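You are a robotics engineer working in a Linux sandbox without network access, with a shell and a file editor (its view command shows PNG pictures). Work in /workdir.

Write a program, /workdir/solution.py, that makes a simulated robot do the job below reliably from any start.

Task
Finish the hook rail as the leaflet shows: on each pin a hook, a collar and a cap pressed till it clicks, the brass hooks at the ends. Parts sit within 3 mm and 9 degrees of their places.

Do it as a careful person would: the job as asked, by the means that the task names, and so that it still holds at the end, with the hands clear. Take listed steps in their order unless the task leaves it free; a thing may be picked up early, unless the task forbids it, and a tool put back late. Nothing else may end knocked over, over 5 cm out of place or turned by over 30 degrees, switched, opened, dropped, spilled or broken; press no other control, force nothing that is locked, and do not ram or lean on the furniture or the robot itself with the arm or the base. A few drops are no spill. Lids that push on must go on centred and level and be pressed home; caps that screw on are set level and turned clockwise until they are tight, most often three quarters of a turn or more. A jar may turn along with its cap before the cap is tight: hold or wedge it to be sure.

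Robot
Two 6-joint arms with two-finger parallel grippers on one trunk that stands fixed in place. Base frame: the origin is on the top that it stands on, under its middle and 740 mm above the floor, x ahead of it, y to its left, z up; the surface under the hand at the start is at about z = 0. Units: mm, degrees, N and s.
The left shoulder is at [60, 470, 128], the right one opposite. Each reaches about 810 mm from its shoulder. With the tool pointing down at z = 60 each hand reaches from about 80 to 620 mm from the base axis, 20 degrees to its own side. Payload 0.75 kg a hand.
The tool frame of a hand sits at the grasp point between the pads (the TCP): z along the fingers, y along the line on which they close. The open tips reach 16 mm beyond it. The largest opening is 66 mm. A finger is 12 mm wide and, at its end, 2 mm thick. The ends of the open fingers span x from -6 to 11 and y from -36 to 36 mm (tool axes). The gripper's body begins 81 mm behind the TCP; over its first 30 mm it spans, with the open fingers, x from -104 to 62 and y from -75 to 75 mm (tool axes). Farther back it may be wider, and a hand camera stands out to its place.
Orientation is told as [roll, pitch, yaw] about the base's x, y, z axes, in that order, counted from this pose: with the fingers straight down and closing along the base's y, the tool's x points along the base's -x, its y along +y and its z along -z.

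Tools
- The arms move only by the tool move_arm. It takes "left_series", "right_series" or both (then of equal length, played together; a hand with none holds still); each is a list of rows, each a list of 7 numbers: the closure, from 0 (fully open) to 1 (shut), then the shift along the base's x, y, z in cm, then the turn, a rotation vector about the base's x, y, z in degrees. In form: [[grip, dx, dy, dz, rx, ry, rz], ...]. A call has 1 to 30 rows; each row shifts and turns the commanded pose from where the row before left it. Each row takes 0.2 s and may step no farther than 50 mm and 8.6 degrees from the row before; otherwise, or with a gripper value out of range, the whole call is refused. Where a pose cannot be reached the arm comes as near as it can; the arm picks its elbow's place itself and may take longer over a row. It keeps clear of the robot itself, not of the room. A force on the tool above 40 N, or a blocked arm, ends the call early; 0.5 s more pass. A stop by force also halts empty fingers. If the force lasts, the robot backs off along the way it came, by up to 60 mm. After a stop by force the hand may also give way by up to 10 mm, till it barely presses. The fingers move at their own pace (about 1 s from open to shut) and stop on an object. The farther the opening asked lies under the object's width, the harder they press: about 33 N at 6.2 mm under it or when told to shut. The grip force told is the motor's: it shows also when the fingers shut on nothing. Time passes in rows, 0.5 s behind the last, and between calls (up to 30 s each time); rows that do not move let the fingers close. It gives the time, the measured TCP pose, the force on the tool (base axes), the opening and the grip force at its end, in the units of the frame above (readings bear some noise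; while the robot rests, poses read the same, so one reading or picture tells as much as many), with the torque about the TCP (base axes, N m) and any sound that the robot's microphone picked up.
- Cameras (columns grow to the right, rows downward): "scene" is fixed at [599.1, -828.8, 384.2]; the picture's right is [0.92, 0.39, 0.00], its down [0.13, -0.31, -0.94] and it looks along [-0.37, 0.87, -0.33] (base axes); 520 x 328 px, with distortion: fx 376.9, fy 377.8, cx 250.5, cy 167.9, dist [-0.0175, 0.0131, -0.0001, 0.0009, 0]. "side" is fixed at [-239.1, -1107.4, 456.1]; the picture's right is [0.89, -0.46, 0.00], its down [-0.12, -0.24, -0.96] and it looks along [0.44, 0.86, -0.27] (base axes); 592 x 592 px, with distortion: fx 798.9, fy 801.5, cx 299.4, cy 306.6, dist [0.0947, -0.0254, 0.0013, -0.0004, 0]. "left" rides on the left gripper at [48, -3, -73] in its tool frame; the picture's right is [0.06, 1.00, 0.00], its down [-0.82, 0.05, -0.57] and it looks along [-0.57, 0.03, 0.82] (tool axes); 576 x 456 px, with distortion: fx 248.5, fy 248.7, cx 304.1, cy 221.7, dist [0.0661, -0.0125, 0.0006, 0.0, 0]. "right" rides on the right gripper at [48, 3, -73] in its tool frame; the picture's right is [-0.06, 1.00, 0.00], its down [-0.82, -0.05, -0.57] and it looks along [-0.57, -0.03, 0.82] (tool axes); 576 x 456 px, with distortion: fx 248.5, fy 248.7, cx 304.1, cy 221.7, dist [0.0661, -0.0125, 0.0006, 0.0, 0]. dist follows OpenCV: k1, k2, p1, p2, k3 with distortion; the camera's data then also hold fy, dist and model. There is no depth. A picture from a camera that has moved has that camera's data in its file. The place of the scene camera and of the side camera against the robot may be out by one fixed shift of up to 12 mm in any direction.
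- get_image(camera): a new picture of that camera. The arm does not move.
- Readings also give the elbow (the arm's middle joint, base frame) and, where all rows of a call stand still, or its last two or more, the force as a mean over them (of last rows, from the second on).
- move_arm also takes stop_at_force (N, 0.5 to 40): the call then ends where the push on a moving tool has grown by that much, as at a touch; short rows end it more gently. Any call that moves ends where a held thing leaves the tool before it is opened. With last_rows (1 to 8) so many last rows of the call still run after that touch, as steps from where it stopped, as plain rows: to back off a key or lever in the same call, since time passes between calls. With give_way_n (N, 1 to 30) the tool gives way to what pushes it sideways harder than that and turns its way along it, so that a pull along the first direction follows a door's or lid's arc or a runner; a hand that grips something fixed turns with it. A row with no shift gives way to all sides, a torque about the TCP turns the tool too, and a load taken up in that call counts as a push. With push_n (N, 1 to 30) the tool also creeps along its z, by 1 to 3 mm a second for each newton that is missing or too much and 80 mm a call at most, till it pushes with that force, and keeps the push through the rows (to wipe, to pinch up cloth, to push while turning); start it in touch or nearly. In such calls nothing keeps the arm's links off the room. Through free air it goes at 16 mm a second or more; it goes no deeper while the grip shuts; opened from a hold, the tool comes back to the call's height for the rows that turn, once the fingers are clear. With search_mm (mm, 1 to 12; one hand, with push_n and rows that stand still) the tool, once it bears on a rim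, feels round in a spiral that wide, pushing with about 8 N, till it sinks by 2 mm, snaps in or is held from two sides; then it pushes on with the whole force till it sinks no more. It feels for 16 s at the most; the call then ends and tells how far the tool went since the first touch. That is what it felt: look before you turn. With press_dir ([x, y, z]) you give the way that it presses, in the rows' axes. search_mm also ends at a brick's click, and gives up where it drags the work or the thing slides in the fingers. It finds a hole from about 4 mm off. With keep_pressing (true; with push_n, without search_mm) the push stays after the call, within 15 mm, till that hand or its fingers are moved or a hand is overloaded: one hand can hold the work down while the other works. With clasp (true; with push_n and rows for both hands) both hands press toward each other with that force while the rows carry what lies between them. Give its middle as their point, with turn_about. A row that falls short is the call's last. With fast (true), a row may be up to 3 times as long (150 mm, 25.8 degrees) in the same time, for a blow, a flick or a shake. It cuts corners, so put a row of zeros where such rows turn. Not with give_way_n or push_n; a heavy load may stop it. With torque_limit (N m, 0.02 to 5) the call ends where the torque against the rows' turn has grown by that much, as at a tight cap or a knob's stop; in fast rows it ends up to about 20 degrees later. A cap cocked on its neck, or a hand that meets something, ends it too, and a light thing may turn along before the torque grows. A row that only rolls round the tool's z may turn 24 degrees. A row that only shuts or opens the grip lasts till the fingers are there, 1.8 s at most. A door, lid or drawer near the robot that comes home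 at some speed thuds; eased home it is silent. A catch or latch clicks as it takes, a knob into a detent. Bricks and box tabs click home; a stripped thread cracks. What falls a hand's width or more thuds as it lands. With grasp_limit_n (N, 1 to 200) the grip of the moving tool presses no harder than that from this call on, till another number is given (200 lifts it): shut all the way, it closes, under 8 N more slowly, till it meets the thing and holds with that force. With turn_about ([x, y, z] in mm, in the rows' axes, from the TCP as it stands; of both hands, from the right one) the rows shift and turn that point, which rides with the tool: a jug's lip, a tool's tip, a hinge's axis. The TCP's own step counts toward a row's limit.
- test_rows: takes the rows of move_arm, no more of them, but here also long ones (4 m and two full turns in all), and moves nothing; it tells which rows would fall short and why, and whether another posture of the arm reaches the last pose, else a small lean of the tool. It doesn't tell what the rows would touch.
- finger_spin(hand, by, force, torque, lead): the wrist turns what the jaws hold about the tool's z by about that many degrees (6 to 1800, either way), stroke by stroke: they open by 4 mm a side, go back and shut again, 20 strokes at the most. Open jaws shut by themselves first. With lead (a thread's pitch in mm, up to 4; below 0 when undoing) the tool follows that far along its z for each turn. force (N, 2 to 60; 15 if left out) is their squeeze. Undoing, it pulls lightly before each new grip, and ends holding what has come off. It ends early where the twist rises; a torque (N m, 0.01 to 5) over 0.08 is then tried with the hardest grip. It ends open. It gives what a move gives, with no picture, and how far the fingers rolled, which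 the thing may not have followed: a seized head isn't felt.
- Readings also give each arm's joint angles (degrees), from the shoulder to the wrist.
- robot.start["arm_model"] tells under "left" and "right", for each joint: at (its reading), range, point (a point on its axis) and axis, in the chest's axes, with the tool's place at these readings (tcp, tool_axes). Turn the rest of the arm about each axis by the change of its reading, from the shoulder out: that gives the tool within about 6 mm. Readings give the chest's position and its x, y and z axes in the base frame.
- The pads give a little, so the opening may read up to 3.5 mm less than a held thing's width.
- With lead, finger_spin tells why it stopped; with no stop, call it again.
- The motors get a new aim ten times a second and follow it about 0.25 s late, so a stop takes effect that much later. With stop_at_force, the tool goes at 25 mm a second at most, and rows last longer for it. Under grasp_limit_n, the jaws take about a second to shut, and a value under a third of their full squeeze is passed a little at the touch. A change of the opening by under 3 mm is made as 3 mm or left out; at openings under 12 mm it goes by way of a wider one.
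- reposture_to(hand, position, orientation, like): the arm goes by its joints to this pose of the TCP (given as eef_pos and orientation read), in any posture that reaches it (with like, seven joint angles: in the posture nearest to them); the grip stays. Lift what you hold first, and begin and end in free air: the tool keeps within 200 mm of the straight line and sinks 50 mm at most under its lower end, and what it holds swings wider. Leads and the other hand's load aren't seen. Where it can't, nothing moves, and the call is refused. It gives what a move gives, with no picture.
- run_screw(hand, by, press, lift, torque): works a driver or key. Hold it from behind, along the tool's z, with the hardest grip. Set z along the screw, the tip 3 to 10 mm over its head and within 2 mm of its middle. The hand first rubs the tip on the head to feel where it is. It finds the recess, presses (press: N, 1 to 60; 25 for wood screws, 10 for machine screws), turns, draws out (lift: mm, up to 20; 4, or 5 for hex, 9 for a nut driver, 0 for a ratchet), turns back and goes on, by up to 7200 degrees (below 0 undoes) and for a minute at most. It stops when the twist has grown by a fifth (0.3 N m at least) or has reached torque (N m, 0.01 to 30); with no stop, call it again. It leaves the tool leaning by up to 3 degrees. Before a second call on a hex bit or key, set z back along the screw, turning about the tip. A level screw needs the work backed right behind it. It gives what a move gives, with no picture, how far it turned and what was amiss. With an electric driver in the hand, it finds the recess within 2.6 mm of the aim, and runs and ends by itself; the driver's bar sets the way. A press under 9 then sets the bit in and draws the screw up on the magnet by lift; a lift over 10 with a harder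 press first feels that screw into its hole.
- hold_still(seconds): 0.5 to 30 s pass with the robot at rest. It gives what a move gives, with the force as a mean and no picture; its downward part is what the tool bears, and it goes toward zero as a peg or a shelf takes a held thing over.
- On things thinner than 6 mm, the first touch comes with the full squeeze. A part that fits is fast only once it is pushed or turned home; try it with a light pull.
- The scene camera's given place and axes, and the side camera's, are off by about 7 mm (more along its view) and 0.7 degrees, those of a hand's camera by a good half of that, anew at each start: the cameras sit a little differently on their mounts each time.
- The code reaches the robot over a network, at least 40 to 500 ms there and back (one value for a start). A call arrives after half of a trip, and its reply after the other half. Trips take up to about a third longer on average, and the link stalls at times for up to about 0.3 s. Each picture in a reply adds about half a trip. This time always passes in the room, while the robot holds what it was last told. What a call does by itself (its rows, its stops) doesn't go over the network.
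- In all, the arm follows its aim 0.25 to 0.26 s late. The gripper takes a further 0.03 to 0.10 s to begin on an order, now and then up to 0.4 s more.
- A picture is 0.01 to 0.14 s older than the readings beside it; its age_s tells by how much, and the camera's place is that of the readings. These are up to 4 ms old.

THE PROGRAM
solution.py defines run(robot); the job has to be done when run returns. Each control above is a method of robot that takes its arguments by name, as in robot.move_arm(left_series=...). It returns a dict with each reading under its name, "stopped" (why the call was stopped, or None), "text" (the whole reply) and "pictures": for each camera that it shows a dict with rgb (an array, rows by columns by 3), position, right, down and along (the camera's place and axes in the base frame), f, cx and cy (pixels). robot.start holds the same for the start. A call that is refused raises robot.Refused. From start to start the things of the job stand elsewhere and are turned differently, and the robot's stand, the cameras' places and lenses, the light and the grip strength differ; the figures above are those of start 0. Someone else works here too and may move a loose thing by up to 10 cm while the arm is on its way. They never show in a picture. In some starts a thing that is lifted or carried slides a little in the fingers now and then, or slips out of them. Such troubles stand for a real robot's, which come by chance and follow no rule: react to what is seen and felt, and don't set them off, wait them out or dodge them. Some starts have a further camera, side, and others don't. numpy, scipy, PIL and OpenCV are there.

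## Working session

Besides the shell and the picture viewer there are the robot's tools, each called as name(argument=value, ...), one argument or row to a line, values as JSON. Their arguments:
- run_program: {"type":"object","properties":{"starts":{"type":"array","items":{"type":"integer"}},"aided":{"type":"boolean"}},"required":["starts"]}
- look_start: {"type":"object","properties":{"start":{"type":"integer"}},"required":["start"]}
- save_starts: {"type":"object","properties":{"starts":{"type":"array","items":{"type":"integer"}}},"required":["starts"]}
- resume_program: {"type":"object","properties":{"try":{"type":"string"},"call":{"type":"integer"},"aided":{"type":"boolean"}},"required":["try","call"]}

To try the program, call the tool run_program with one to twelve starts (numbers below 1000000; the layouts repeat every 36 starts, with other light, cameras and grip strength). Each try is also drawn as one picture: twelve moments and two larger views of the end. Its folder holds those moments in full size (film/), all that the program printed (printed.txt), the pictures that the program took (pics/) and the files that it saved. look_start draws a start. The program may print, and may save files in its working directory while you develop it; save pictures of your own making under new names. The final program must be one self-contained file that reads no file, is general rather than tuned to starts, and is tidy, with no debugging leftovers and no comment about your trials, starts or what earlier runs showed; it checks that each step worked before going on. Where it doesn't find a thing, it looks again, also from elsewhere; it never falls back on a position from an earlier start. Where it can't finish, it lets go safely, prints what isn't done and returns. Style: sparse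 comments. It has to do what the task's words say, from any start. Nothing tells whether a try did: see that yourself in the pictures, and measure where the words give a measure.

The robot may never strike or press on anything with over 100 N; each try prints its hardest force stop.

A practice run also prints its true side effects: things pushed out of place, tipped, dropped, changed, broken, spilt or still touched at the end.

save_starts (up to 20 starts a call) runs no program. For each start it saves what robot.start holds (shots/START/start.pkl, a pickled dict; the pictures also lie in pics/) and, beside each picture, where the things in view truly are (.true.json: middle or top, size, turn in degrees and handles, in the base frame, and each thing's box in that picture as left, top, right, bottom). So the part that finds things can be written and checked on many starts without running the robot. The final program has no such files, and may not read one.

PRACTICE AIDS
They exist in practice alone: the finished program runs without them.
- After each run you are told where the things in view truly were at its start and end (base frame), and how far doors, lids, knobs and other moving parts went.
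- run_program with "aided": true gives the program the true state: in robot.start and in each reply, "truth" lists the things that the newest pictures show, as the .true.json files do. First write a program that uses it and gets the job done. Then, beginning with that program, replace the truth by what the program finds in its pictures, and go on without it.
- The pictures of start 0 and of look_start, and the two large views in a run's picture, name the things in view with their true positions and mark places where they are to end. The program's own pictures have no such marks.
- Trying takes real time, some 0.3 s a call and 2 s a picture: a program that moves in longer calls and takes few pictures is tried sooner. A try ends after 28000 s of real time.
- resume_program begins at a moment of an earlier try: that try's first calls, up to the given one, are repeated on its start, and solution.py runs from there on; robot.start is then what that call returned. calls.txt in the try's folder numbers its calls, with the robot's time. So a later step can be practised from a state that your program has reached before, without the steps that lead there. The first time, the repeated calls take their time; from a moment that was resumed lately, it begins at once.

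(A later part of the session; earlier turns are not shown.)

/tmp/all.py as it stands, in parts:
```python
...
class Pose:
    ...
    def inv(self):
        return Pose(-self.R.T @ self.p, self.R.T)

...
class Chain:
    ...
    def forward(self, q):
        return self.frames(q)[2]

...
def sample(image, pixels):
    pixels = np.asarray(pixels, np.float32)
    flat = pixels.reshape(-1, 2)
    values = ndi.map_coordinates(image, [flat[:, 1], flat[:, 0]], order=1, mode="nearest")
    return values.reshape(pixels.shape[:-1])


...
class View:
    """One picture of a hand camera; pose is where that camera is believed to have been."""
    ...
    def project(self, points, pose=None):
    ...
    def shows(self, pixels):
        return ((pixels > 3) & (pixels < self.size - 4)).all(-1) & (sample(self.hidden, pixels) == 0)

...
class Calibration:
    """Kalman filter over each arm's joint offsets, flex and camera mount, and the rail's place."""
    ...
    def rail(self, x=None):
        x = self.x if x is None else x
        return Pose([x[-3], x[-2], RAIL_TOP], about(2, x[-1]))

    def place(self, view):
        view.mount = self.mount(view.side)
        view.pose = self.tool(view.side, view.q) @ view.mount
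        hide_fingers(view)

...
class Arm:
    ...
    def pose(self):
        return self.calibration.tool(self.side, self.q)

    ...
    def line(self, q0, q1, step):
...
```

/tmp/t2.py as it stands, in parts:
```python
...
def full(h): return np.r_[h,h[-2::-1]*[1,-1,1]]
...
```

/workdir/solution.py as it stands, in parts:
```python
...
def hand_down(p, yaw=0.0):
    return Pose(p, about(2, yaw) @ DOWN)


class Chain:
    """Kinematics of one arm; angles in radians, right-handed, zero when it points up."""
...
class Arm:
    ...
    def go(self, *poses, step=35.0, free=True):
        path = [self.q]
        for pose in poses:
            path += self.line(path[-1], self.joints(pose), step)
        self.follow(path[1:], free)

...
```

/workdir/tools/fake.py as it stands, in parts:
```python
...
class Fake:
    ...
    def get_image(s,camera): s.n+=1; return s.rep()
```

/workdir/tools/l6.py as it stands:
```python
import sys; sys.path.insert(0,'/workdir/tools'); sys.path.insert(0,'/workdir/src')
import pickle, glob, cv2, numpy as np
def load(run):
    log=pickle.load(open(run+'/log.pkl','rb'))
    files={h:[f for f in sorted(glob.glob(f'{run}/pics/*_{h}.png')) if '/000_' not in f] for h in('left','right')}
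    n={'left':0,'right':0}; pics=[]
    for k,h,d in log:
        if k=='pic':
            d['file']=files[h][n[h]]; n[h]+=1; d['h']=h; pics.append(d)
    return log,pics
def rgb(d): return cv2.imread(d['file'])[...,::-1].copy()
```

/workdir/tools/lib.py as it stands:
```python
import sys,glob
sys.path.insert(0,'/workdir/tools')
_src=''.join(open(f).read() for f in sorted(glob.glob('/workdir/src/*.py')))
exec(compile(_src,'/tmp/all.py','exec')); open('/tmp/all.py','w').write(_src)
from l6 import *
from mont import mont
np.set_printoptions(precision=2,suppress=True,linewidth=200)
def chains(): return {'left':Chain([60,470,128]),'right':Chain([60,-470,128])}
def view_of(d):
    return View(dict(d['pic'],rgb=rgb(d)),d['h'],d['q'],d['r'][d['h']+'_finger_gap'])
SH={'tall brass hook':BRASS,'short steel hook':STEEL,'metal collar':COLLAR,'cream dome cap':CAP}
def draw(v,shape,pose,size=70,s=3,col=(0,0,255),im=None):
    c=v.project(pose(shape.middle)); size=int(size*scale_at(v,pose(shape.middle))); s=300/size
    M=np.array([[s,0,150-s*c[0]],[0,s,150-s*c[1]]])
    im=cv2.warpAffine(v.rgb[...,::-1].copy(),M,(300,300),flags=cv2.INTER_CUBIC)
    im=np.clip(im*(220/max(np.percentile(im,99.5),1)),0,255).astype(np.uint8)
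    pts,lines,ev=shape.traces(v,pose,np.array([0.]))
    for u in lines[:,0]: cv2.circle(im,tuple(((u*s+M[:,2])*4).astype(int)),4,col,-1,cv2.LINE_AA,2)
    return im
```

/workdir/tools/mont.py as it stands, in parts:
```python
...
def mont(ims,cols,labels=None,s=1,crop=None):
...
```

```bash
cd /tmp && cat > k5.py <<'E'
import re,numpy as np,cv2,ast
im=np.full((640,1280,3),255,np.uint8); nw=[]
for c,s in enumerate((0,1,13,22)):
    L=[l for l in open(f'/workdir/runs/009_start{s}/printed.txt') if l.startswith('TRY')]
    for i,l in enumerate(L):
        m=re.match(r'TRY (\w+) hover \[(.*?)\] sunk \[(.*?)\] (\[.*?\]) wig (.*)',l)
        e0,e1=[np.array(m.group(k).split(),float) for k in (2,3)]; w=ast.literal_eval(m.group(5)); r=int(m.group(1)=='cream')
        o=np.array([c*320+160,r*320+160]); P=lambda e:tuple((o+e[:2]*[60,-60]).astype(int))
        for rad in (.5,1,2): cv2.circle(im,tuple(o),int(rad*60),(210,210,210))
        u=np.array([0.76,0.65]); ec=e0[:2]-u*0.16*(e0[2]-20.3)
        col=(0,170,0) if not w else (0,0,255)
        cv2.circle(im,P(ec),4,col,-1); cv2.line(im,P(ec),P(e1),col)
        if w: cv2.putText(im,str(len(w))+('' if w[-1][2]<18.8 else '!'),P(ec+.06),0,0.45,(0,0,0)); nw.append((s,m.group(1),round(e1[2],1),len(w),[x[2] for x in w],w[-1][:2]))
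    print(s,'in z',[round(float(re.match(r'.*sunk \[(.*?)\]',l).group(1).split()[2]),1) for l in L if l.strip().endswith('[]')])
    print([l.strip()[5:] for l in open(f'/workdir/runs/009_start{s}/printed.txt') if l.startswith('rail')])
for x in nw: print(*x)
cv2.imwrite('k5.png',im)
E
python k5.py
```

```text
0 in z [16.3, 17.9, 16.9, 17.0, 17.8, 18.3, 18.6, 18.7]
['[364.36   7.52  -0.01]', '[364.23   7.48  -0.01]', '[364.03   7.21  -0.02]', '[364.15   6.97  -0.02]', '[364.3    6.78  -0.02]', '[364.12   6.72  -0.02]', '[364.34   6.58  -0.02]', '[364.69   6.49  -0.02]']
1 in z [17.7, 17.3, 18.1, 17.9, 17.3, 18.1, 18.5, 18.5]
['[369.74  58.29   0.  ]', '[370.1  58.4  -0. ]', '[369.69  58.02  -0.01]', '[369.66  57.91  -0.01]', '[369.79  57.88  -0.01]', '[369.81  57.51  -0.01]', '[369.88  57.75  -0.01]', '[369.73  57.65  -0.01]']
13 in z [17.1, 17.4, 17.2, 18.2, 17.4, 18.3, 18.4, 17.1, 18.6, 16.6, 17.5, 17.6, 18.1, 17.2, 18.0, 17.5, 18.0, 16.9]
['[369.85 -36.7    0.  ]', '[369.51 -36.86   0.  ]', '[369.5  -37.21  -0.  ]', '[369.62 -37.32  -0.  ]', '[369.64 -37.3   -0.01]', '[369.76 -36.72  -0.01]', '[369.56 -36.29  -0.01]', '[370.06 -35.58  -0.  ]']
22 in z [17.6, 17.5, 17.7, 15.9, 18.6, 18.3, 17.2, 18.5, 17.6, 18.1, 17.4, 17.1, 17.9, 17.2, 18.6, 18.0]
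['[313.35 -39.65  -0.  ]', '[314.04 -40.4   -0.  ]', '[314.07 -40.44  -0.  ]', '[314.2  -40.72  -0.  ]', '[312.97 -40.62  -0.01]', '[312.81 -40.4   -0.01]', '[312.9  -40.44  -0.01]', '[313.   -40.21  -0.01]']
0 metal 19.9 1 [15.6] [-0.5, -1.0]
0 metal 20.1 1 [16.0] [-0.5, -0.4]
0 metal 21.0 1 [16.4] [0.0, -0.7]
0 metal 20.2 1 [16.9] [-0.1, -0.7]
0 metal 20.8 1 [16.7] [0.7, -1.0]
0 metal 21.1 2 [20.9, 17.4] [1.2, -1.0]
0 metal 20.8 2 [20.8, 17.0] [1.2, -0.3]
0 metal 21.0 3 [21.0, 21.0, 16.2] [1.0, -0.9]
0 metal 21.1 2 [21.0, 17.7] [0.7, -0.7]
0 metal 21.2 2 [20.9, 17.4] [1.7, -0.2]
0 metal 20.9 1 [16.7] [1.3, -0.5]
0 cream 20.5 1 [15.2] [-0.2, -1.0]
0 cream 19.0 1 [17.1] [0.8, 0.1]
0 cream 20.6 1 [15.6] [-0.2, -0.8]
0 cream 19.7 1 [16.3] [-0.6, -0.7]
0 cream 20.6 1 [16.2] [0.1, -0.6]
0 cream 19.7 1 [17.6] [0.6, 0.7]
0 cream 20.6 1 [16.6] [0.2, -0.7]
0 cream 20.5 1 [16.5] [0.0, -0.8]
0 cream 19.6 1 [15.9] [0.5, -0.3]
0 cream 18.8 1 [15.1] [0.2, -0.3]
0 cream 19.7 1 [17.4] [0.6, 0.1]
0 cream 20.5 1 [16.4] [-0.3, -0.7]
0 cream 20.8 1 [17.6] [0.6, 0.1]
1 metal 19.9 1 [16.0] [-1.3, -0.4]
1 metal 20.6 2 [19.7, 16.6] [1.0, 1.0]
1 metal 20.3 1 [17.2] [1.2, 0.6]
1 metal 20.4 1 [15.4] [0.2, -0.5]
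1 metal 20.7 1 [14.3] [-0.2, -0.5]
1 metal 19.5 1 [17.2] [0.4, -0.2]
1 metal 19.8 1 [16.0] [-0.4, -1.0]
1 metal 20.7 1 [14.6] [0.5, -0.5]
1 metal 21.0 1 [18.4] [0.6, -0.4]
1 metal 20.3 1 [15.9] [0.5, -0.7]
1 metal 20.6 1 [18.0] [1.4, -0.3]
1 metal 20.5 1 [16.8] [0.5, 0.2]
1 metal 20.9 2 [19.6, 17.5] [0.5, -0.4]
1 cream 20.6 1 [17.0] [0.4, -0.3]
1 cream 20.6 1 [15.9] [-0.3, -0.4]
1 cream 20.6 1 [15.1] [-0.3, -0.3]
1 cream 19.9 1 [18.1] [-0.1, 0.1]
1 cream 19.6 1 [18.1] [-0.3, -0.0]
1 cream 20.6 1 [14.5] [0.1, -0.4]
1 cream 20.5 1 [15.8] [-0.3, -0.5]
1 cream 20.6 1 [15.6] [-0.3, -0.6]
1 cream 19.9 1 [17.3] [0.3, -0.3]
1 cream 20.6 1 [17.4] [0.5, -0.2]
1 cream 20.6 1 [16.8] [0.6, 0.2]
13 metal 20.5 1 [14.3] [-0.6, -0.7]
13 metal 20.2 1 [15.4] [-0.5, -1.1]
13 metal 19.7 1 [15.2] [-0.8, -1.2]
13 metal 19.6 2 [18.8, 16.0] [-0.4, -0.8]
13 metal 19.8 1 [16.2] [-0.5, -0.5]
13 metal 20.6 1 [15.6] [0.6, -0.3]
13 metal 20.0 1 [16.4] [-0.2, 0.1]
13 metal 20.2 1 [17.5] [0.0, -0.3]
13 metal 18.9 1 [17.3] [0.2, -0.3]
13 metal 20.4 1 [16.3] [0.5, -0.5]
13 cream 20.0 1 [14.8] [-0.3, -0.8]
13 cream 20.4 1 [16.7] [-0.3, -0.0]
13 cream 20.2 1 [16.1] [-0.1, -0.9]
13 cream 20.4 1 [18.4] [2.0, 0.6]
22 metal 20.6 3 [20.1, 19.9, 15.6] [0.9, -0.2]
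22 metal 19.7 1 [16.3] [0.5, -1.1]
22 metal 20.3 1 [15.9] [-1.7, -1.4]
22 metal 18.9 1 [15.3] [-0.8, -1.0]
22 metal 19.6 1 [16.8] [-0.2, -0.7]
22 metal 19.3 1 [16.4] [-0.9, -0.6]
22 metal 19.6 1 [16.4] [-0.8, -0.6]
22 metal 19.1 1 [16.8] [0.2, 0.0]
22 metal 19.9 4 [19.7, 19.5, 18.9, 16.6] [0.4, 0.0]
22 metal 18.8 1 [15.1] [-1.6, -0.3]
22 cream 18.8 1 [16.8] [1.3, 0.2]
22 cream 20.3 1 [17.1] [-0.0, 0.6]
22 cream 20.1 1 [15.4] [-0.9, -0.7]
22 cream 20.6 1 [16.7] [0.2, 0.1]
22 cream 20.7 1 [15.0] [-0.3, -1.1]
22 cream 20.7 1 [15.8] [-0.3, -0.1]
```

View /tmp/k5.png

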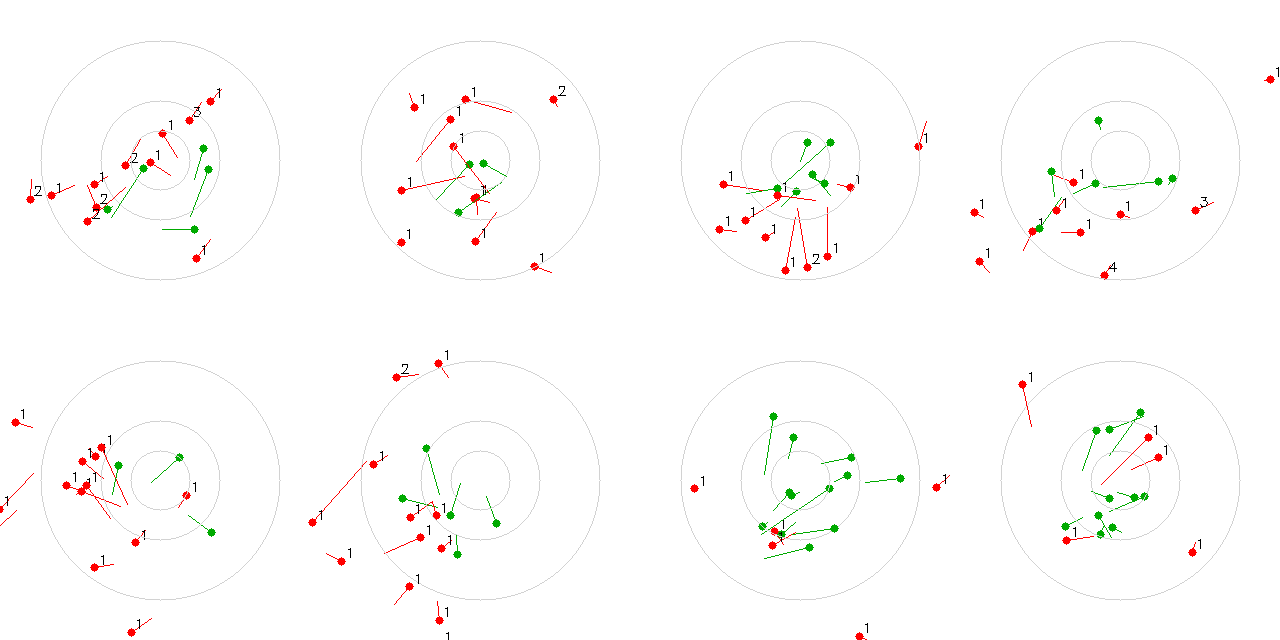

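```bash
cd /tmp && cat /workdir/tools/mont.py; cat cal1.py; cat > v1.py <<'E'
import sys; sys.path.insert(0,'/workdir/tools')
from lib import *
log,pics=load('/workdir/runs/006_start18')
print(pics[0].keys())
for i,d in enumerate(pics):
    p=chains()[d['h']].forward(d['q']); print(i,d['h'][0],d.get('tag'),p.p.round(),round(np.degrees(np.arctan2(-p.R[1,0],-p.R[0,0]))),end=' | ')
E
python v1.py; ls /tmp/*.py
```

```text
import cv2, numpy as np, sys
def mont(ims,cols,labels=None,s=1,crop=None):
    out=[]
    for k,im in enumerate(ims):
        if isinstance(im,str):
            lab=im.split('/')[-1][:-4]; im=cv2.imread(im)
        else: lab=str(k)
        if labels: lab=str(labels[k])
        if crop: im=im[crop[1]:crop[3],crop[0]:crop[2]]
        if s!=1: im=cv2.resize(im,None,fx=s,fy=s,interpolation=cv2.INTER_CUBIC if s>1 else cv2.INTER_AREA)
        im=im.copy()
        cv2.putText(im,lab,(3,14),0,0.5,(0,255,255),1)
        out.append(im)
    h=max(i.shape[0] for i in out); w=max(i.shape[1] for i in out)
    out=[cv2.copyMakeBorder(i,0,h-i.shape[0],0,w-i.shape[1],0) for i in out]
    while len(out)%cols: out.append(np.zeros_like(out[0]))
    return np.vstack([np.hstack(out[k:k+cols]) for k in range(0,len(out),cols)])
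import sys; sys.path.insert(0,'tools')
from lib import *
import time
if len(sys.argv)>1: Calibration.ARM[8:11]=float(sys.argv[1])
out={}
for run in sorted(glob.glob('runs/006*')):
    log,pics=load(run); cal=Calibration(chains())
    rail=[t for d in pics for t in d['truth'] if 'rail' in t['name']][0]['centre']
    cal.x[-3:-1]=np.array(rail[:2])+[8,-10]
    t=time.time(); s=''; n={'left':0,'right':0}
    for d in pics:
        if d['tag']!='rail': continue
        v=view_of(d); cal.place(v); p0=v.pose
        seen=sight_rail(cal,v,np.r_[PINS,STUDS])
        e=v.pose.minus(cal.tool(v.side,v.q)@v.mount)
        s+=' %d:%.1f'%(len(seen),np.linalg.norm(e[:3]))
        n[v.side]+=1
        if n[v.side]>=4: s+='+-'[not sight_fingers(cal,v)]
    print(run[-2:],s,round(time.time()-t,1),'rail',cal.x[-3:-1]-rail[:2],np.degrees(cal.x[-1]).round(2))
    for h in('left','right'):
        o=cal.own(h); print('    ',np.degrees(o[:8]),o[8:14],np.degrees(o[14:]))
    out[run]=(cal.x,cal.P)
print(np.sqrt(np.diag(cal.P))[:17]*np.r_[[57.3]*8,[1]*6,[57.3]*3])
pickle.dump(out,open('/tmp/cal.pkl','wb'))
dict_keys(['pic', 'q', 'r', 'truth', 'tag', 'file', 'h'])
0 l rail [378. 221. 204.] 0 | 1 l rail [383. 138.  99.] 0 | 2 l rail [353. 220. 111.] -70 | 3 l rail [338. 225.  90.] -179 | 4 l rail [354. 143.  99.] -179 | 5 l rail [301. 262. 151.] -130 | 6 l rail [322. 283. 143.] -63 | 7 l survey [336. 329. 173.] 0 | 8 l survey [330. 429. 170.] 0 | 9 l survey [331. 528. 170.] 0 | 10 l survey [505. 530. 167.] 0 | 11 l survey [508. 429. 167.] 0 | 12 l survey [507. 330. 169.] 0 | 13 l tall brass hook [304. 410. 113.] 180 | 14 l short steel hook [432. 535.  78.] 0 | 15 l short steel hook [434. 536.  80.] 70 | 16 l short steel hook [482. 390. 111.] 0 | 17 l short steel hook [537. 317.  81.] 70 | 18 l short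 steel hook [537. 314.  80.] 70 | 19 l tall brass hook [305. 341. 116.] 180 | 20 r rail [ 376. -100.  189.] 0 | 21 r rail [385. -31.  97.] 0 | 22 r rail [ 352. -102.   99.] 70 | 23 r rail [ 337. -103.   91.] 179 | 24 r rail [353. -31.  94.] 179 | 25 r rail [ 304. -143.  149.] 130 | 26 r rail [ 321. -163.  140.] 63 | 27 r survey [ 335. -158.  170.] 0 | 28 r survey [ 332. -262.  168.] 0 | 29 r survey [ 332. -360.  166.] 0 | 30 r survey [ 502. -358.  170.] 0 | 31 r survey [ 506. -260.  170.] 0 | 32 r survey [ 505. -158.  169.] 0 | 33 r metal collar [ 500. -295.   82.] 0 | 34 r metal collar [ 502. -294.   78.] -70 | 35 r metal collar [ 525. -372.   78.] 0 | 36 r metal collar [ 526. -376.   78.] -70 | 37 r metal collar [ 407. -363.   81.] 0 | 38 r metal collar [ 411. -361.   82.] 70 | 39 r cream dome cap [ 328. -214.   83.] 0 | 40 r cream dome cap [ 331. -214.   84.] 70 | 41 r cream dome cap [ 332. -304.   82.] 0 | 42 r cream dome cap [ 338. -299.   85.] 70 | 43 r cream dome cap [ 359. -429.   82.] 0 | 44 r cream dome cap [ 363. -429.   84.] -70 | 45 r cream dome cap [ 294. -183.   81.] 0 | 46 r cream dome cap [ 296. -184.   82.] -70 | 47 r cream dome cap [ 294. -363.   82.] 0 | 48 r cream dome cap [ 301. -360.   85.] -70 | /tmp/all.py
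/tmp/body.py
/tmp/cal1.py
/tmp/dry.py
/tmp/exp1.py
/tmp/exp2.py
/tmp/exp3.py
/tmp/fg.py
/tmp/fg2.py
/tmp/fr.py
/tmp/fr2.py
/tmp/fr3.py
/tmp/fr4.py
/tmp/fr5.py
/tmp/fr6.py
/tmp/k.py
/tmp/k1.py
/tmp/k2.py
/tmp/k3.py
/tmp/k4.py
/tmp/k5.py
/tmp/motion0.py
/tmp/odd.py
/tmp/summ.py
/tmp/t1.py
/tmp/t2.py
/tmp/t3.py
/tmp/t4.py
/tmp/v1.py
/tmp/v2.py
```

```bash
cd /tmp && cat > v1.py <<'E'
import sys; sys.path.insert(0,'/workdir/tools')
from lib import *
log,pics=load('/workdir/runs/006_start18')
cv2.imwrite('/tmp/m.png',mont([pics[i]['file'] for i in (7,10,12,29,30,32)],3,crop=(0,0,576,400)))
E
python v1.py
```

```text
(no output)
```

View /tmp/m.png

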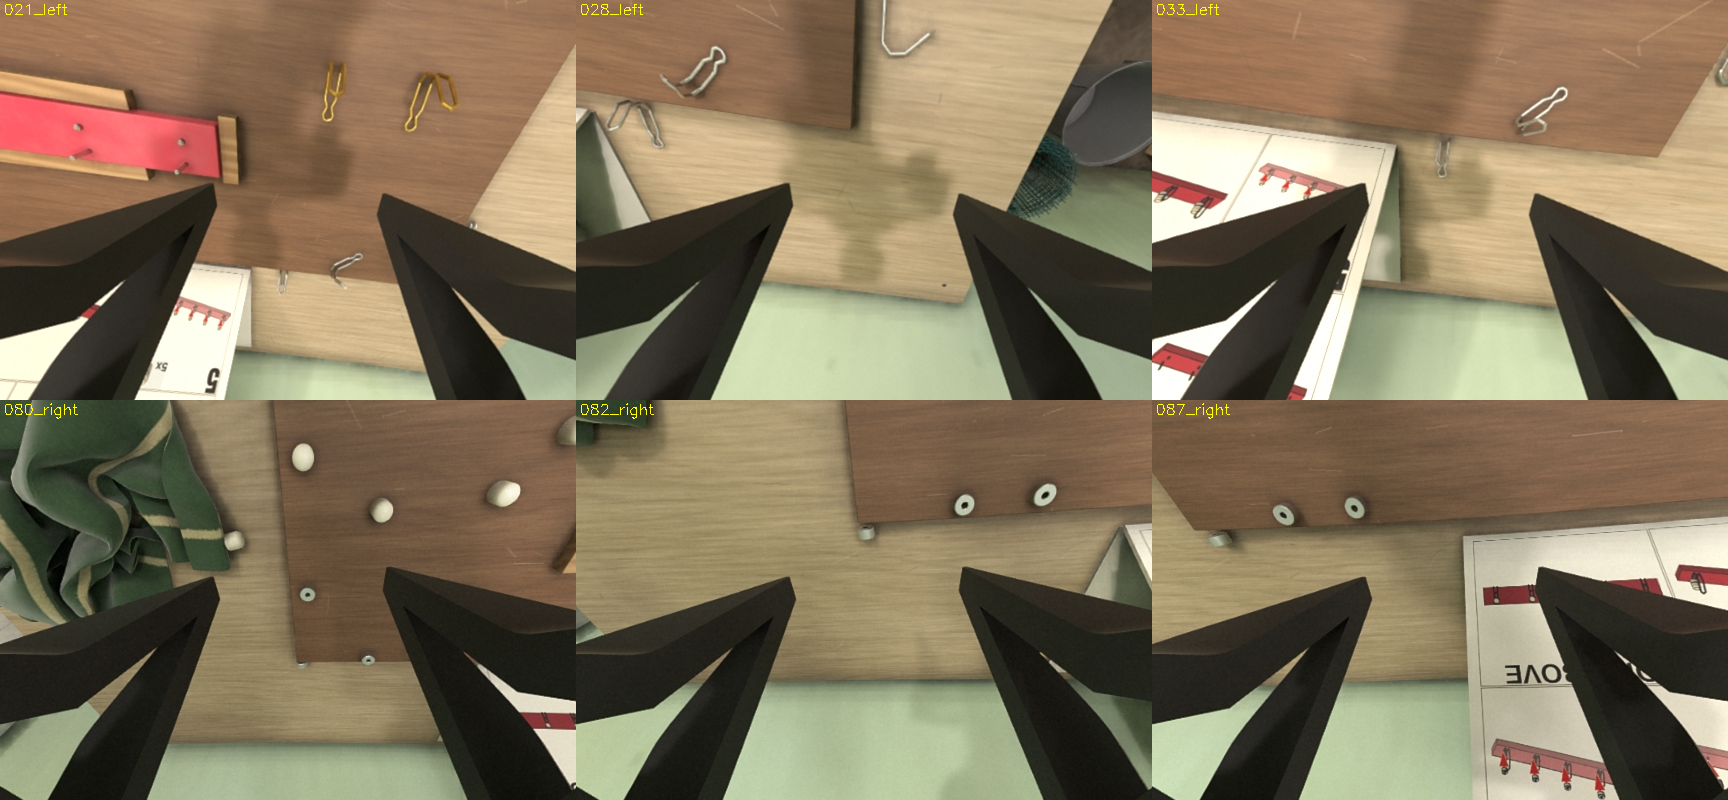

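```bash
cd /tmp && cat /workdir/tools/summ.py | head -12; cat > c1.py <<'E'
import sys; sys.path.insert(0,'/workdir/tools')
from lib import *
import json
CAL=pickle.load(open('/tmp/cal.pkl','rb'))
for run in sorted(CAL):
    log,pics=load('/workdir/'+run); cal=Calibration(chains()); cal.x,cal.P=CAL[run]
    out={}
    for d in pics:
        if d['tag']!='survey': continue
        v=view_of(d); cal.place(v); rail=cal.rail()
        sg=1 if d['h']=='left' else -1
        regs={'board':rail([[x,sg*y,-16] for x in range(-100,140,10) for y in range(220,430,10)]),'table':rail([[x,sg*y,-34] for x in range(160,250,10) for y in range(230,400,10)]),
          'cloth':np.array([[x,y,15] for x in range(300,380,5) for y in range(-600,-550,5)])}
        for k,P in regs.items():
            u=v.project(P); u=u[v.shows(u)]
            if len(u)>20: out.setdefault((d['h'][0],k),[]).append(np.c_[sample(v.red,u),sample(v.warm,u),sample(v.yellow,u),sample(v.light,u)/100])
    print(run[-2:],' '.join(f'{k[0]}{k[1]}{np.median(np.vstack(x),0)}' for k,x in sorted(out.items())))
# reach
for i in range(36):
    seen={}
    for f in glob.glob(f'/workdir/shots/{i}/pics/*.true.json'):
        for t in json.load(open(f))['things']: seen[(t['name'],tuple(t['centre']))]=t
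    T=list(seen.values()); rail=[t for t in T if 'rail' in t['name']][0]['centre']
    far=[(t['name'].split()[-1],t['centre'],t['tilt'],t['yaw'],int(min(np.hypot(t['centre'][0]-60,t['centre'][1]-s) for s in(470,-470)))) for t in T if t['name'] in SH]
    print(i,rail[:2],len(far),' '.join(f'{n}{[int(x) for x in c]}t{ti}y{int(y)}r{r}' for n,c,ti,y,r in far if r>555 or ti>3 or c[2]<21))
E
python c1.py
```

```text
import pickle, json, glob, numpy as np
def truth(i):
    seen={}
    for f in sorted(glob.glob(f'shots/{i}/pics/*.true.json')):
        for t in json.load(open(f))['things']:
            seen[(t['name'],tuple(t['centre']))]=t
    return list(seen.values())
if __name__=='__main__':
  for i in range(36):
    s=pickle.load(open(f'shots/{i}/start.pkl','rb'))
    T=truth(i)
    print(i,list(s['pictures']),s['left_eef_pos'],s['right_eef_pos'],s['chest position'],s['arm_model']['left']['point'][0],s['arm_model']['right']['point'][0], len(T))
18 lboard[0.13 0.27 0.14 1.06] ltable[0.07 0.19 0.13 1.64] rboard[0.12 0.25 0.14 0.85] rcloth[-0.09  0.05  0.13  0.53] rtable[0.05 0.19 0.14 1.25]
19 lboard[0.11 0.23 0.12 1.24] ltable[0.05 0.16 0.1  1.97] rboard[0.1  0.22 0.12 0.83] rcloth[-0.11  0.03  0.14  0.54] rtable[0.04 0.17 0.12 1.16]
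22 lboard[0.07 0.13 0.06 1.15] ltable[0.01 0.07 0.06 1.83] rboard[0.11 0.2  0.09 0.92] rcloth[0.01 0.11 0.1  0.74] rtable[0.05 0.14 0.09 1.25]
26 lboard[0.11 0.23 0.12 0.92] ltable[0.05 0.16 0.11 1.42] rboard[0.1  0.22 0.12 0.81] rcloth[-0.09  0.02  0.11  0.49] rtable[0.04 0.17 0.12 1.18]
t3 lboard[0.13 0.26 0.13 1.11] ltable[0.06 0.19 0.12 1.74] rboard[0.15 0.29 0.15 0.73] rcloth[-0.05  0.09  0.15  0.45] rtable[0.09 0.24 0.15 1.08]
30 lboard[0.11 0.23 0.13 1.16] ltable[0.05 0.17 0.11 1.79] rboard[0.11 0.23 0.12 0.72] rcloth[-0.08  0.03  0.12  0.41] rtable[0.05 0.17 0.12 0.96]
35 lboard[0.13 0.25 0.13 0.9 ] ltable[0.07 0.18 0.12 1.42] rboard[0.11 0.23 0.12 0.85] rcloth[-0.08  0.03  0.11  0.58] rtable[0.05 0.17 0.12 1.2 ]
t5 lboard[0.11 0.21 0.1  1.18] ltable[0.05 0.14 0.09 1.8 ] rboard[0.13 0.25 0.12 0.9 ] rcloth[-0.06  0.06  0.14  0.49] rtable[0.07 0.19 0.13 1.28]
t6 lboard[0.12 0.25 0.13 0.86] ltable[0.06 0.18 0.12 1.37] rboard[0.12 0.25 0.14 0.77] rcloth[-0.08  0.05  0.14  0.48] rtable[0.06 0.2  0.14 1.06]
t9 lboard[0.11 0.21 0.11 1.03] ltable[0.05 0.15 0.1  1.62] rboard[0.12 0.25 0.13 0.87] rcloth[-0.03  0.06  0.15  0.62] rtable[0.07 0.19 0.13 1.24]
0 [365.0, 10.0] 15 
1 [365.0, 60.0] 15 
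2 [365.0, 60.0] 15 hook[403, 541, 6]t90y140r350
3 [365.0, 60.0] 15 collar[535, -224, 5]t180y105r534 hook[532, 450, 12]t107y-172r472 collar[524, -272, 7]t90y80r504
4 [365.0, 10.0] 15 
5 [365.0, 10.0] 15 collar[534, -256, 5]t180y-141r520 hook[535, 285, 28]t35y-91r509
6 [365.0, 60.0] 15 collar[540, -248, 5]t180y-73r528 hook[568, 294, 6]t90y163r537 collar[434, -386, 7]t90y-177r383
7 [365.0, 60.0] 15 
8 [365.0, 160.0] 15 collar[495, -65, 23]t0y180r594
9 [365.0, 110.0] 15 collar[521, -339, 7]t90y-87r479 cap[335, -363, 8]t159y-35r295 cap[280, -387, 8]t0y179r235
10 [365.0, 60.0] 15 hook[432, 532, 6]t90y-62r377
11 [365.0, 60.0] 15 
12 [365.0, 60.0] 15 hook[543, 308, 6]t90y-96r509
13 [365.0, -40.0] 15 
14 [365.0, -40.0] 15 hook[554, 263, 6]t90y134r535
15 [365.0, 60.0] 15 
16 [365.0, 60.0] 15 collar[516, -390, 5]t0y-166r462
17 [365.0, -40.0] 15 collar[522, -344, 7]t90y87r478
18 [365.0, 60.0] 15 hook[437, 537, 6]t90y139r382 collar[526, -374, 7]t90y96r475 hook[541, 315, 20]t0y-91r505 cap[361, -428, 7]t90y14r303
19 [365.0, -40.0] 15 collar[520, -270, 7]t90y87r501 collar[528, -467, 7]t90y-95r468
20 [365.0, 60.0] 15 hook[547, 403, 6]t90y66r491
21 [365.0, 110.0] 15 
22 [315.0, -40.0] 15 
23 [315.0, -40.0] 15 
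24 [365.0, 60.0] 15 hook[560, 386, 6]t90y-47r507
25 [365.0, 60.0] 15 
26 [365.0, 60.0] 15 hook[575, 426, 6]t90y18r516
27 [365.0, 60.0] 15 
28 [365.0, -40.0] 15 collar[523, -343, 5]t0y-18r480
29 [365.0, -40.0] 15 
30 [365.0, 60.0] 15 hook[361, 545, 6]t90y107r310 hook[534, 291, 20]t0y-154r506 cap[328, -423, 7]t88y134r272
31 [365.0, 60.0] 15 cap[304, -388, 8]t0y14r257
32 [365.0, 60.0] 15 collar[523, -326, 7]t90y-84r484
33 [365.0, -40.0] 15 collar[520, -361, 7]t90y-96r472
34 [365.0, 60.0] 15 
35 [365.0, 60.0] 15 hook[383, 526, 6]t90y-53r327 collar[521, -349, 7]t90y81r476
```

```bash
cd /workdir; cat tools/body.py | head -30; ls runs/007_start0/film | head -20
```

```text
import pickle
def run(robot):
    arms={h:Arm(robot,h) for h in('left','right')}
    T=robot.start['truth']
    rail=np.array([t for t in T if 'rail' in t['name']][0]['centre'])
    rng=np.random.default_rng(int(T[0]['centre'][0]))
    def pic(a,tag):
        r=robot.get_image(camera=a.side); p=dict(r['pictures'][a.side]); del p['rgb']
        LOG.append(('pic',a.side,dict(pic=p,q=a.q,r=slim(a.reply),truth=r['truth'],tag=tag)))
    def ok(a,P): return a.chain.margin(a.chain.inverse(P))>0
    def look(a,p,yaw,tag,tilt=(0,0),g=0,via=None):
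        P=hand_down(p,np.radians(yaw)).nudged(np.r_[0,0,0,np.radians(tilt),0])
        if not ok(a,P): print('skip',tag,p,yaw); return
        a.closure=g
        if via:
            V=[Pose([*a.read.p[:2],via],a.read.R),Pose([*P.p[:2],via],P.R)]
            a.go(*[v for v in V if ok(a,v)],P,settle=int(rng.integers(1,4)))
        else: a.go(P,settle=int(rng.integers(1,4)))
        pic(a,tag)
    arms['right'].go(hand_down([260,-400,230]))
    for h,sg in(('left',1),('right',-1)):
        a=arms[h]
        end=rail[1]+sg*160; mid=rail[1]+sg*80
        if sg*end<40: end=sg*40
        if sg*mid<30: mid=sg*30
        look(a,[rail[0]+10,end,200],0,'rail')
        look(a,[rail[0]+20,mid,100],0,'rail')
        look(a,[rail[0]-10,end,110],-sg*70,'rail',g=0.3)
        look(a,[rail[0]-25,end,90],-sg*179,'rail',g=0.5)
        look(a,[rail[0]-10,mid,100],-sg*179,'rail',g=0.77)
00_0s.png
01_20s.png
02_34s.png
03_52s.png
04_69s.png
05_84s.png
06_101s.png
07_113s.png
08_135s.png
09_159s.png
10_177s.png
11_209s.png
```

```bash
cd /workdir && cat > /tmp/exp4.py <<'E'


def run(robot):
    import pickle
    cal = Calibration({h: Chain(np.add(robot.start["arm_model"][h]["point"][1], [0, 0, 128])) for h in ("left", "right")})
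    a, b = Arm(robot, "right", cal), Arm(robot, "left", cal); out = []
    b.go(hand_down([260, 400, 230]))
    for yaw, gap in ((15, 66), (15, 20), (105, 66), (105, 20), (195, 20)):
        a.closure = 1 - gap / 66
        a.go(hand_down([470, -420, 130], np.radians(yaw)))
        out.append(((a.read.p, a.read.R), robot.get_image(camera='scene')['pictures']['scene']))
    pickle.dump(out, open('out.pkl', 'wb'))
E
cat src/*.py /tmp/exp4.py > solution.py
```

```text
(no output)
```

run_program(
  starts=[0],
  aided=true,
)

```text
start 0: the program ran to its end; ended at 23 s after 12 calls; force stops 0; side effects: none; picture: runs/010_start0/film.png
truly, at the start (base frame, mm): tall brass hook middle [309.0, 360.0, 47.0], turned -90.0 degrees; metal collar middle [509.0, -216.0, 23.0], turned 174.0 degrees; short steel hook middle [421.0, 445.0, 38.0], turned -147.0 degrees; metal collar middle [509.0, -302.0, 23.0], turned -18.0 degrees; short steel hook middle [385.0, 345.0, 38.0], turned 57.0 degrees; metal collar middle [429.0, -406.0, 23.0], turned -114.0 degrees; short steel hook middle [424.0, 284.0, 38.0], turned 150.0 degrees; metal collar middle [390.0, -244.0, 23.0], turned -166.0 degrees; tall brass hook middle [309.0, 290.0, 47.0], turned -90.0 degrees; metal collar middle [410.0, -340.0, 23.0], turned -90.0 degrees; cream dome cap middle [308.0, -174.0, 26.0], turned 98.0 degrees; cream dome cap middle [331.0, -280.0, 26.0], turned -81.0 degrees; cream dome cap middle [361.0, -398.0, 26.0], turned -16.0 degrees; cream dome cap middle [275.0, -259.0, 26.0], turned 14.0 degrees; cream dome cap middle [290.0, -397.0, 26.0], turned 171.0 degrees; pinned red rail middle [365.0, 10.0, 36.0], turned -90.0 degrees
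truly, at the end (base frame, mm): tall brass hook middle [309.0, 360.0, 47.0], turned -90.0 degrees; metal collar middle [509.0, -216.0, 23.0], turned 174.0 degrees; short steel hook middle [421.0, 445.0, 38.0], turned -147.0 degrees; metal collar middle [509.0, -302.0, 23.0], turned -18.0 degrees; short steel hook middle [385.0, 345.0, 38.0], turned 57.0 degrees; metal collar middle [429.0, -406.0, 23.0], turned -114.0 degrees; short steel hook middle [424.0, 284.0, 38.0], turned 150.0 degrees; metal collar middle [390.0, -244.0, 23.0], turned -166.0 degrees; tall brass hook middle [309.0, 290.0, 47.0], turned -90.0 degrees; metal collar middle [410.0, -340.0, 23.0], turned -90.0 degrees; cream dome cap middle [308.0, -174.0, 26.0], turned 98.0 degrees; cream dome cap middle [331.0, -280.0, 26.0], turned -81.0 degrees; cream dome cap middle [361.0, -398.0, 26.0], turned -16.0 degrees; cream dome cap middle [275.0, -259.0, 26.0], turned 14.0 degrees; cream dome cap middle [290.0, -397.0, 26.0], turned 171.0 degrees; green cloth middle [343.0, -612.0, 19.0], its own corners [[441.0, -693.0, 1.0], [351.0, -553.0, 4.0], [385.0, -521.0, 18.0], [211.0, -714.0, 1.0]], 31% lying open
```

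```bash
cd /tmp && cat > g1.py <<'E'
import sys; sys.path.insert(0,'/workdir/tools')
from lib import *
out=pickle.load(open(sorted(glob.glob('/workdir/runs/010*/out.pkl'))[-1],'rb')); ims=[]
for k,((p,R),pic) in enumerate(out):
    v=View(pic,'right',None,0); v.pose=Pose(pic['position'],np.array([pic['right'],pic['down'],pic['along']]).T); T=Pose(p,R)
    a,z=np.meshgrid(np.arange(-140,140,0.8),np.arange(-260,40,0.6))
    P=np.stack([a,0*a,z] if k not in(2,3) else [0*a,a,z],-1); u=v.project(T(P)).astype(np.float32)
    P=np.stack([a,0*a,z] if k not in(2,3) else [0*a,a,z],-1)
    im=cv2.remap(pic['rgb'][...,::-1].copy(),u[...,0],u[...,1],cv2.INTER_CUBIC); im=(255*(im/255.)**0.5).astype(np.uint8)
    im=cv2.resize(im,(420,450))
    for g in range(-120,121,40): cv2.line(im,(int((g+140)*1.5),0),(int((g+140)*1.5),450),(0,255,255),1); cv2.putText(im,str(g),(int((g+140)*1.5),445),0,.35,(0,0,255))
    for g in range(-240,41,40): cv2.line(im,(0,int((g+260)*1.5)),(420,int((g+260)*1.5)),(0,255,255),1); cv2.putText(im,str(g),(0,int((g+260)*1.5)),0,.35,(0,0,255))
    ims.append(im); print((T.inv()(v.pose.p)).round())
cv2.imwrite('/tmp/m.png',mont([ims[i] for i in (1,4,2,3)],4))
E
python g1.py
```

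```text
[ -21. -424. -262.]
[ -20. -428. -253.]
[ 429.  -19. -257.]
[ 429.  -20. -252.]
[  18.  426. -257.]
```

View /tmp/m.png

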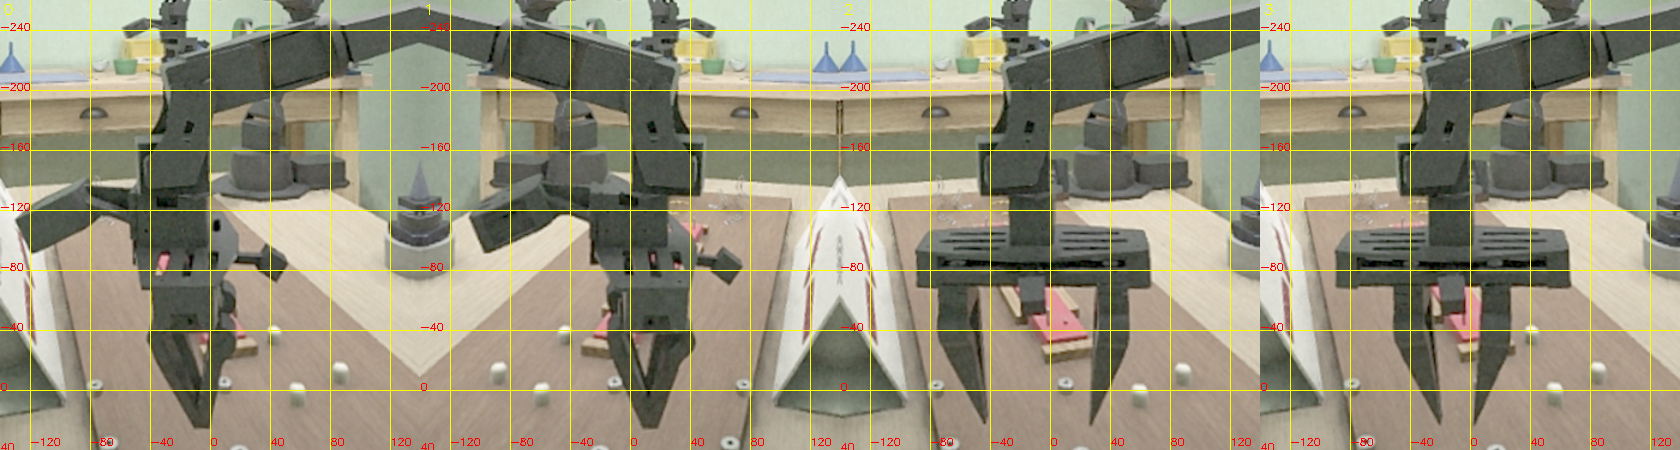

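```bash
cd /tmp && cat > o1.py <<'E'
import sys; sys.path.insert(0,'/workdir/tools')
from lib import *
CAL=pickle.load(open('/tmp/cal.pkl','rb')); ims=[]
for s in (30,19,22,9):
    run=f'runs/006_start{s}'
    log,pics=load('/workdir/'+run); cal=Calibration(chains()); cal.x,cal.P=CAL[run]; rail=cal.rail()
    y,x=np.meshgrid(np.arange(700,-700,-2.),np.arange(440,-240,-2.))
    P=rail(np.stack([x,y,np.where((x>-170)&(x<150)&(abs(y)<440),-16,-34)],-1)); best=np.full(x.shape,1e9); im=np.zeros(x.shape+(3,),np.uint8)
    for d in pics:
        if d['tag'] not in('survey','rail'): continue
        v=view_of(d); cal.place(v); u=v.project(P); ok=v.shows(u)&((P-v.pose.p)@v.pose.R[:,2]>40)
        dist=np.linalg.norm((P-v.pose.p)[...,:2],axis=-1)/v.pose.p[2]; m=ok&(dist<best); best[m]=dist[m]
        im[m]=cv2.remap(v.rgb[...,::-1].astype(np.uint8),u[...,0].astype(np.float32),u[...,1].astype(np.float32),1)[m]
    for g in range(-200,441,100): cv2.line(im,(0,(440-g)//2),(700,(440-g)//2),(0,255,255)); cv2.putText(im,str(g),(0,(440-g)//2),0,.4,(0,0,255))
    for g in range(-600,601,200): cv2.line(im,((700-g)//2,0),((700-g)//2,340),(0,255,255)); cv2.putText(im,str(g),((700-g)//2,335),0,.4,(0,0,255))
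    ims.append(im); print(s,rail.p)
cv2.imwrite('/tmp/m.png',mont(ims,2))
E
python o1.py
```

```text
30 [366.55  59.45  34.  ]
19 [372.27 -38.07  34.  ]
22 [309.17 -40.27  34.  ]
9 [368.84 108.04  34.  ]
```

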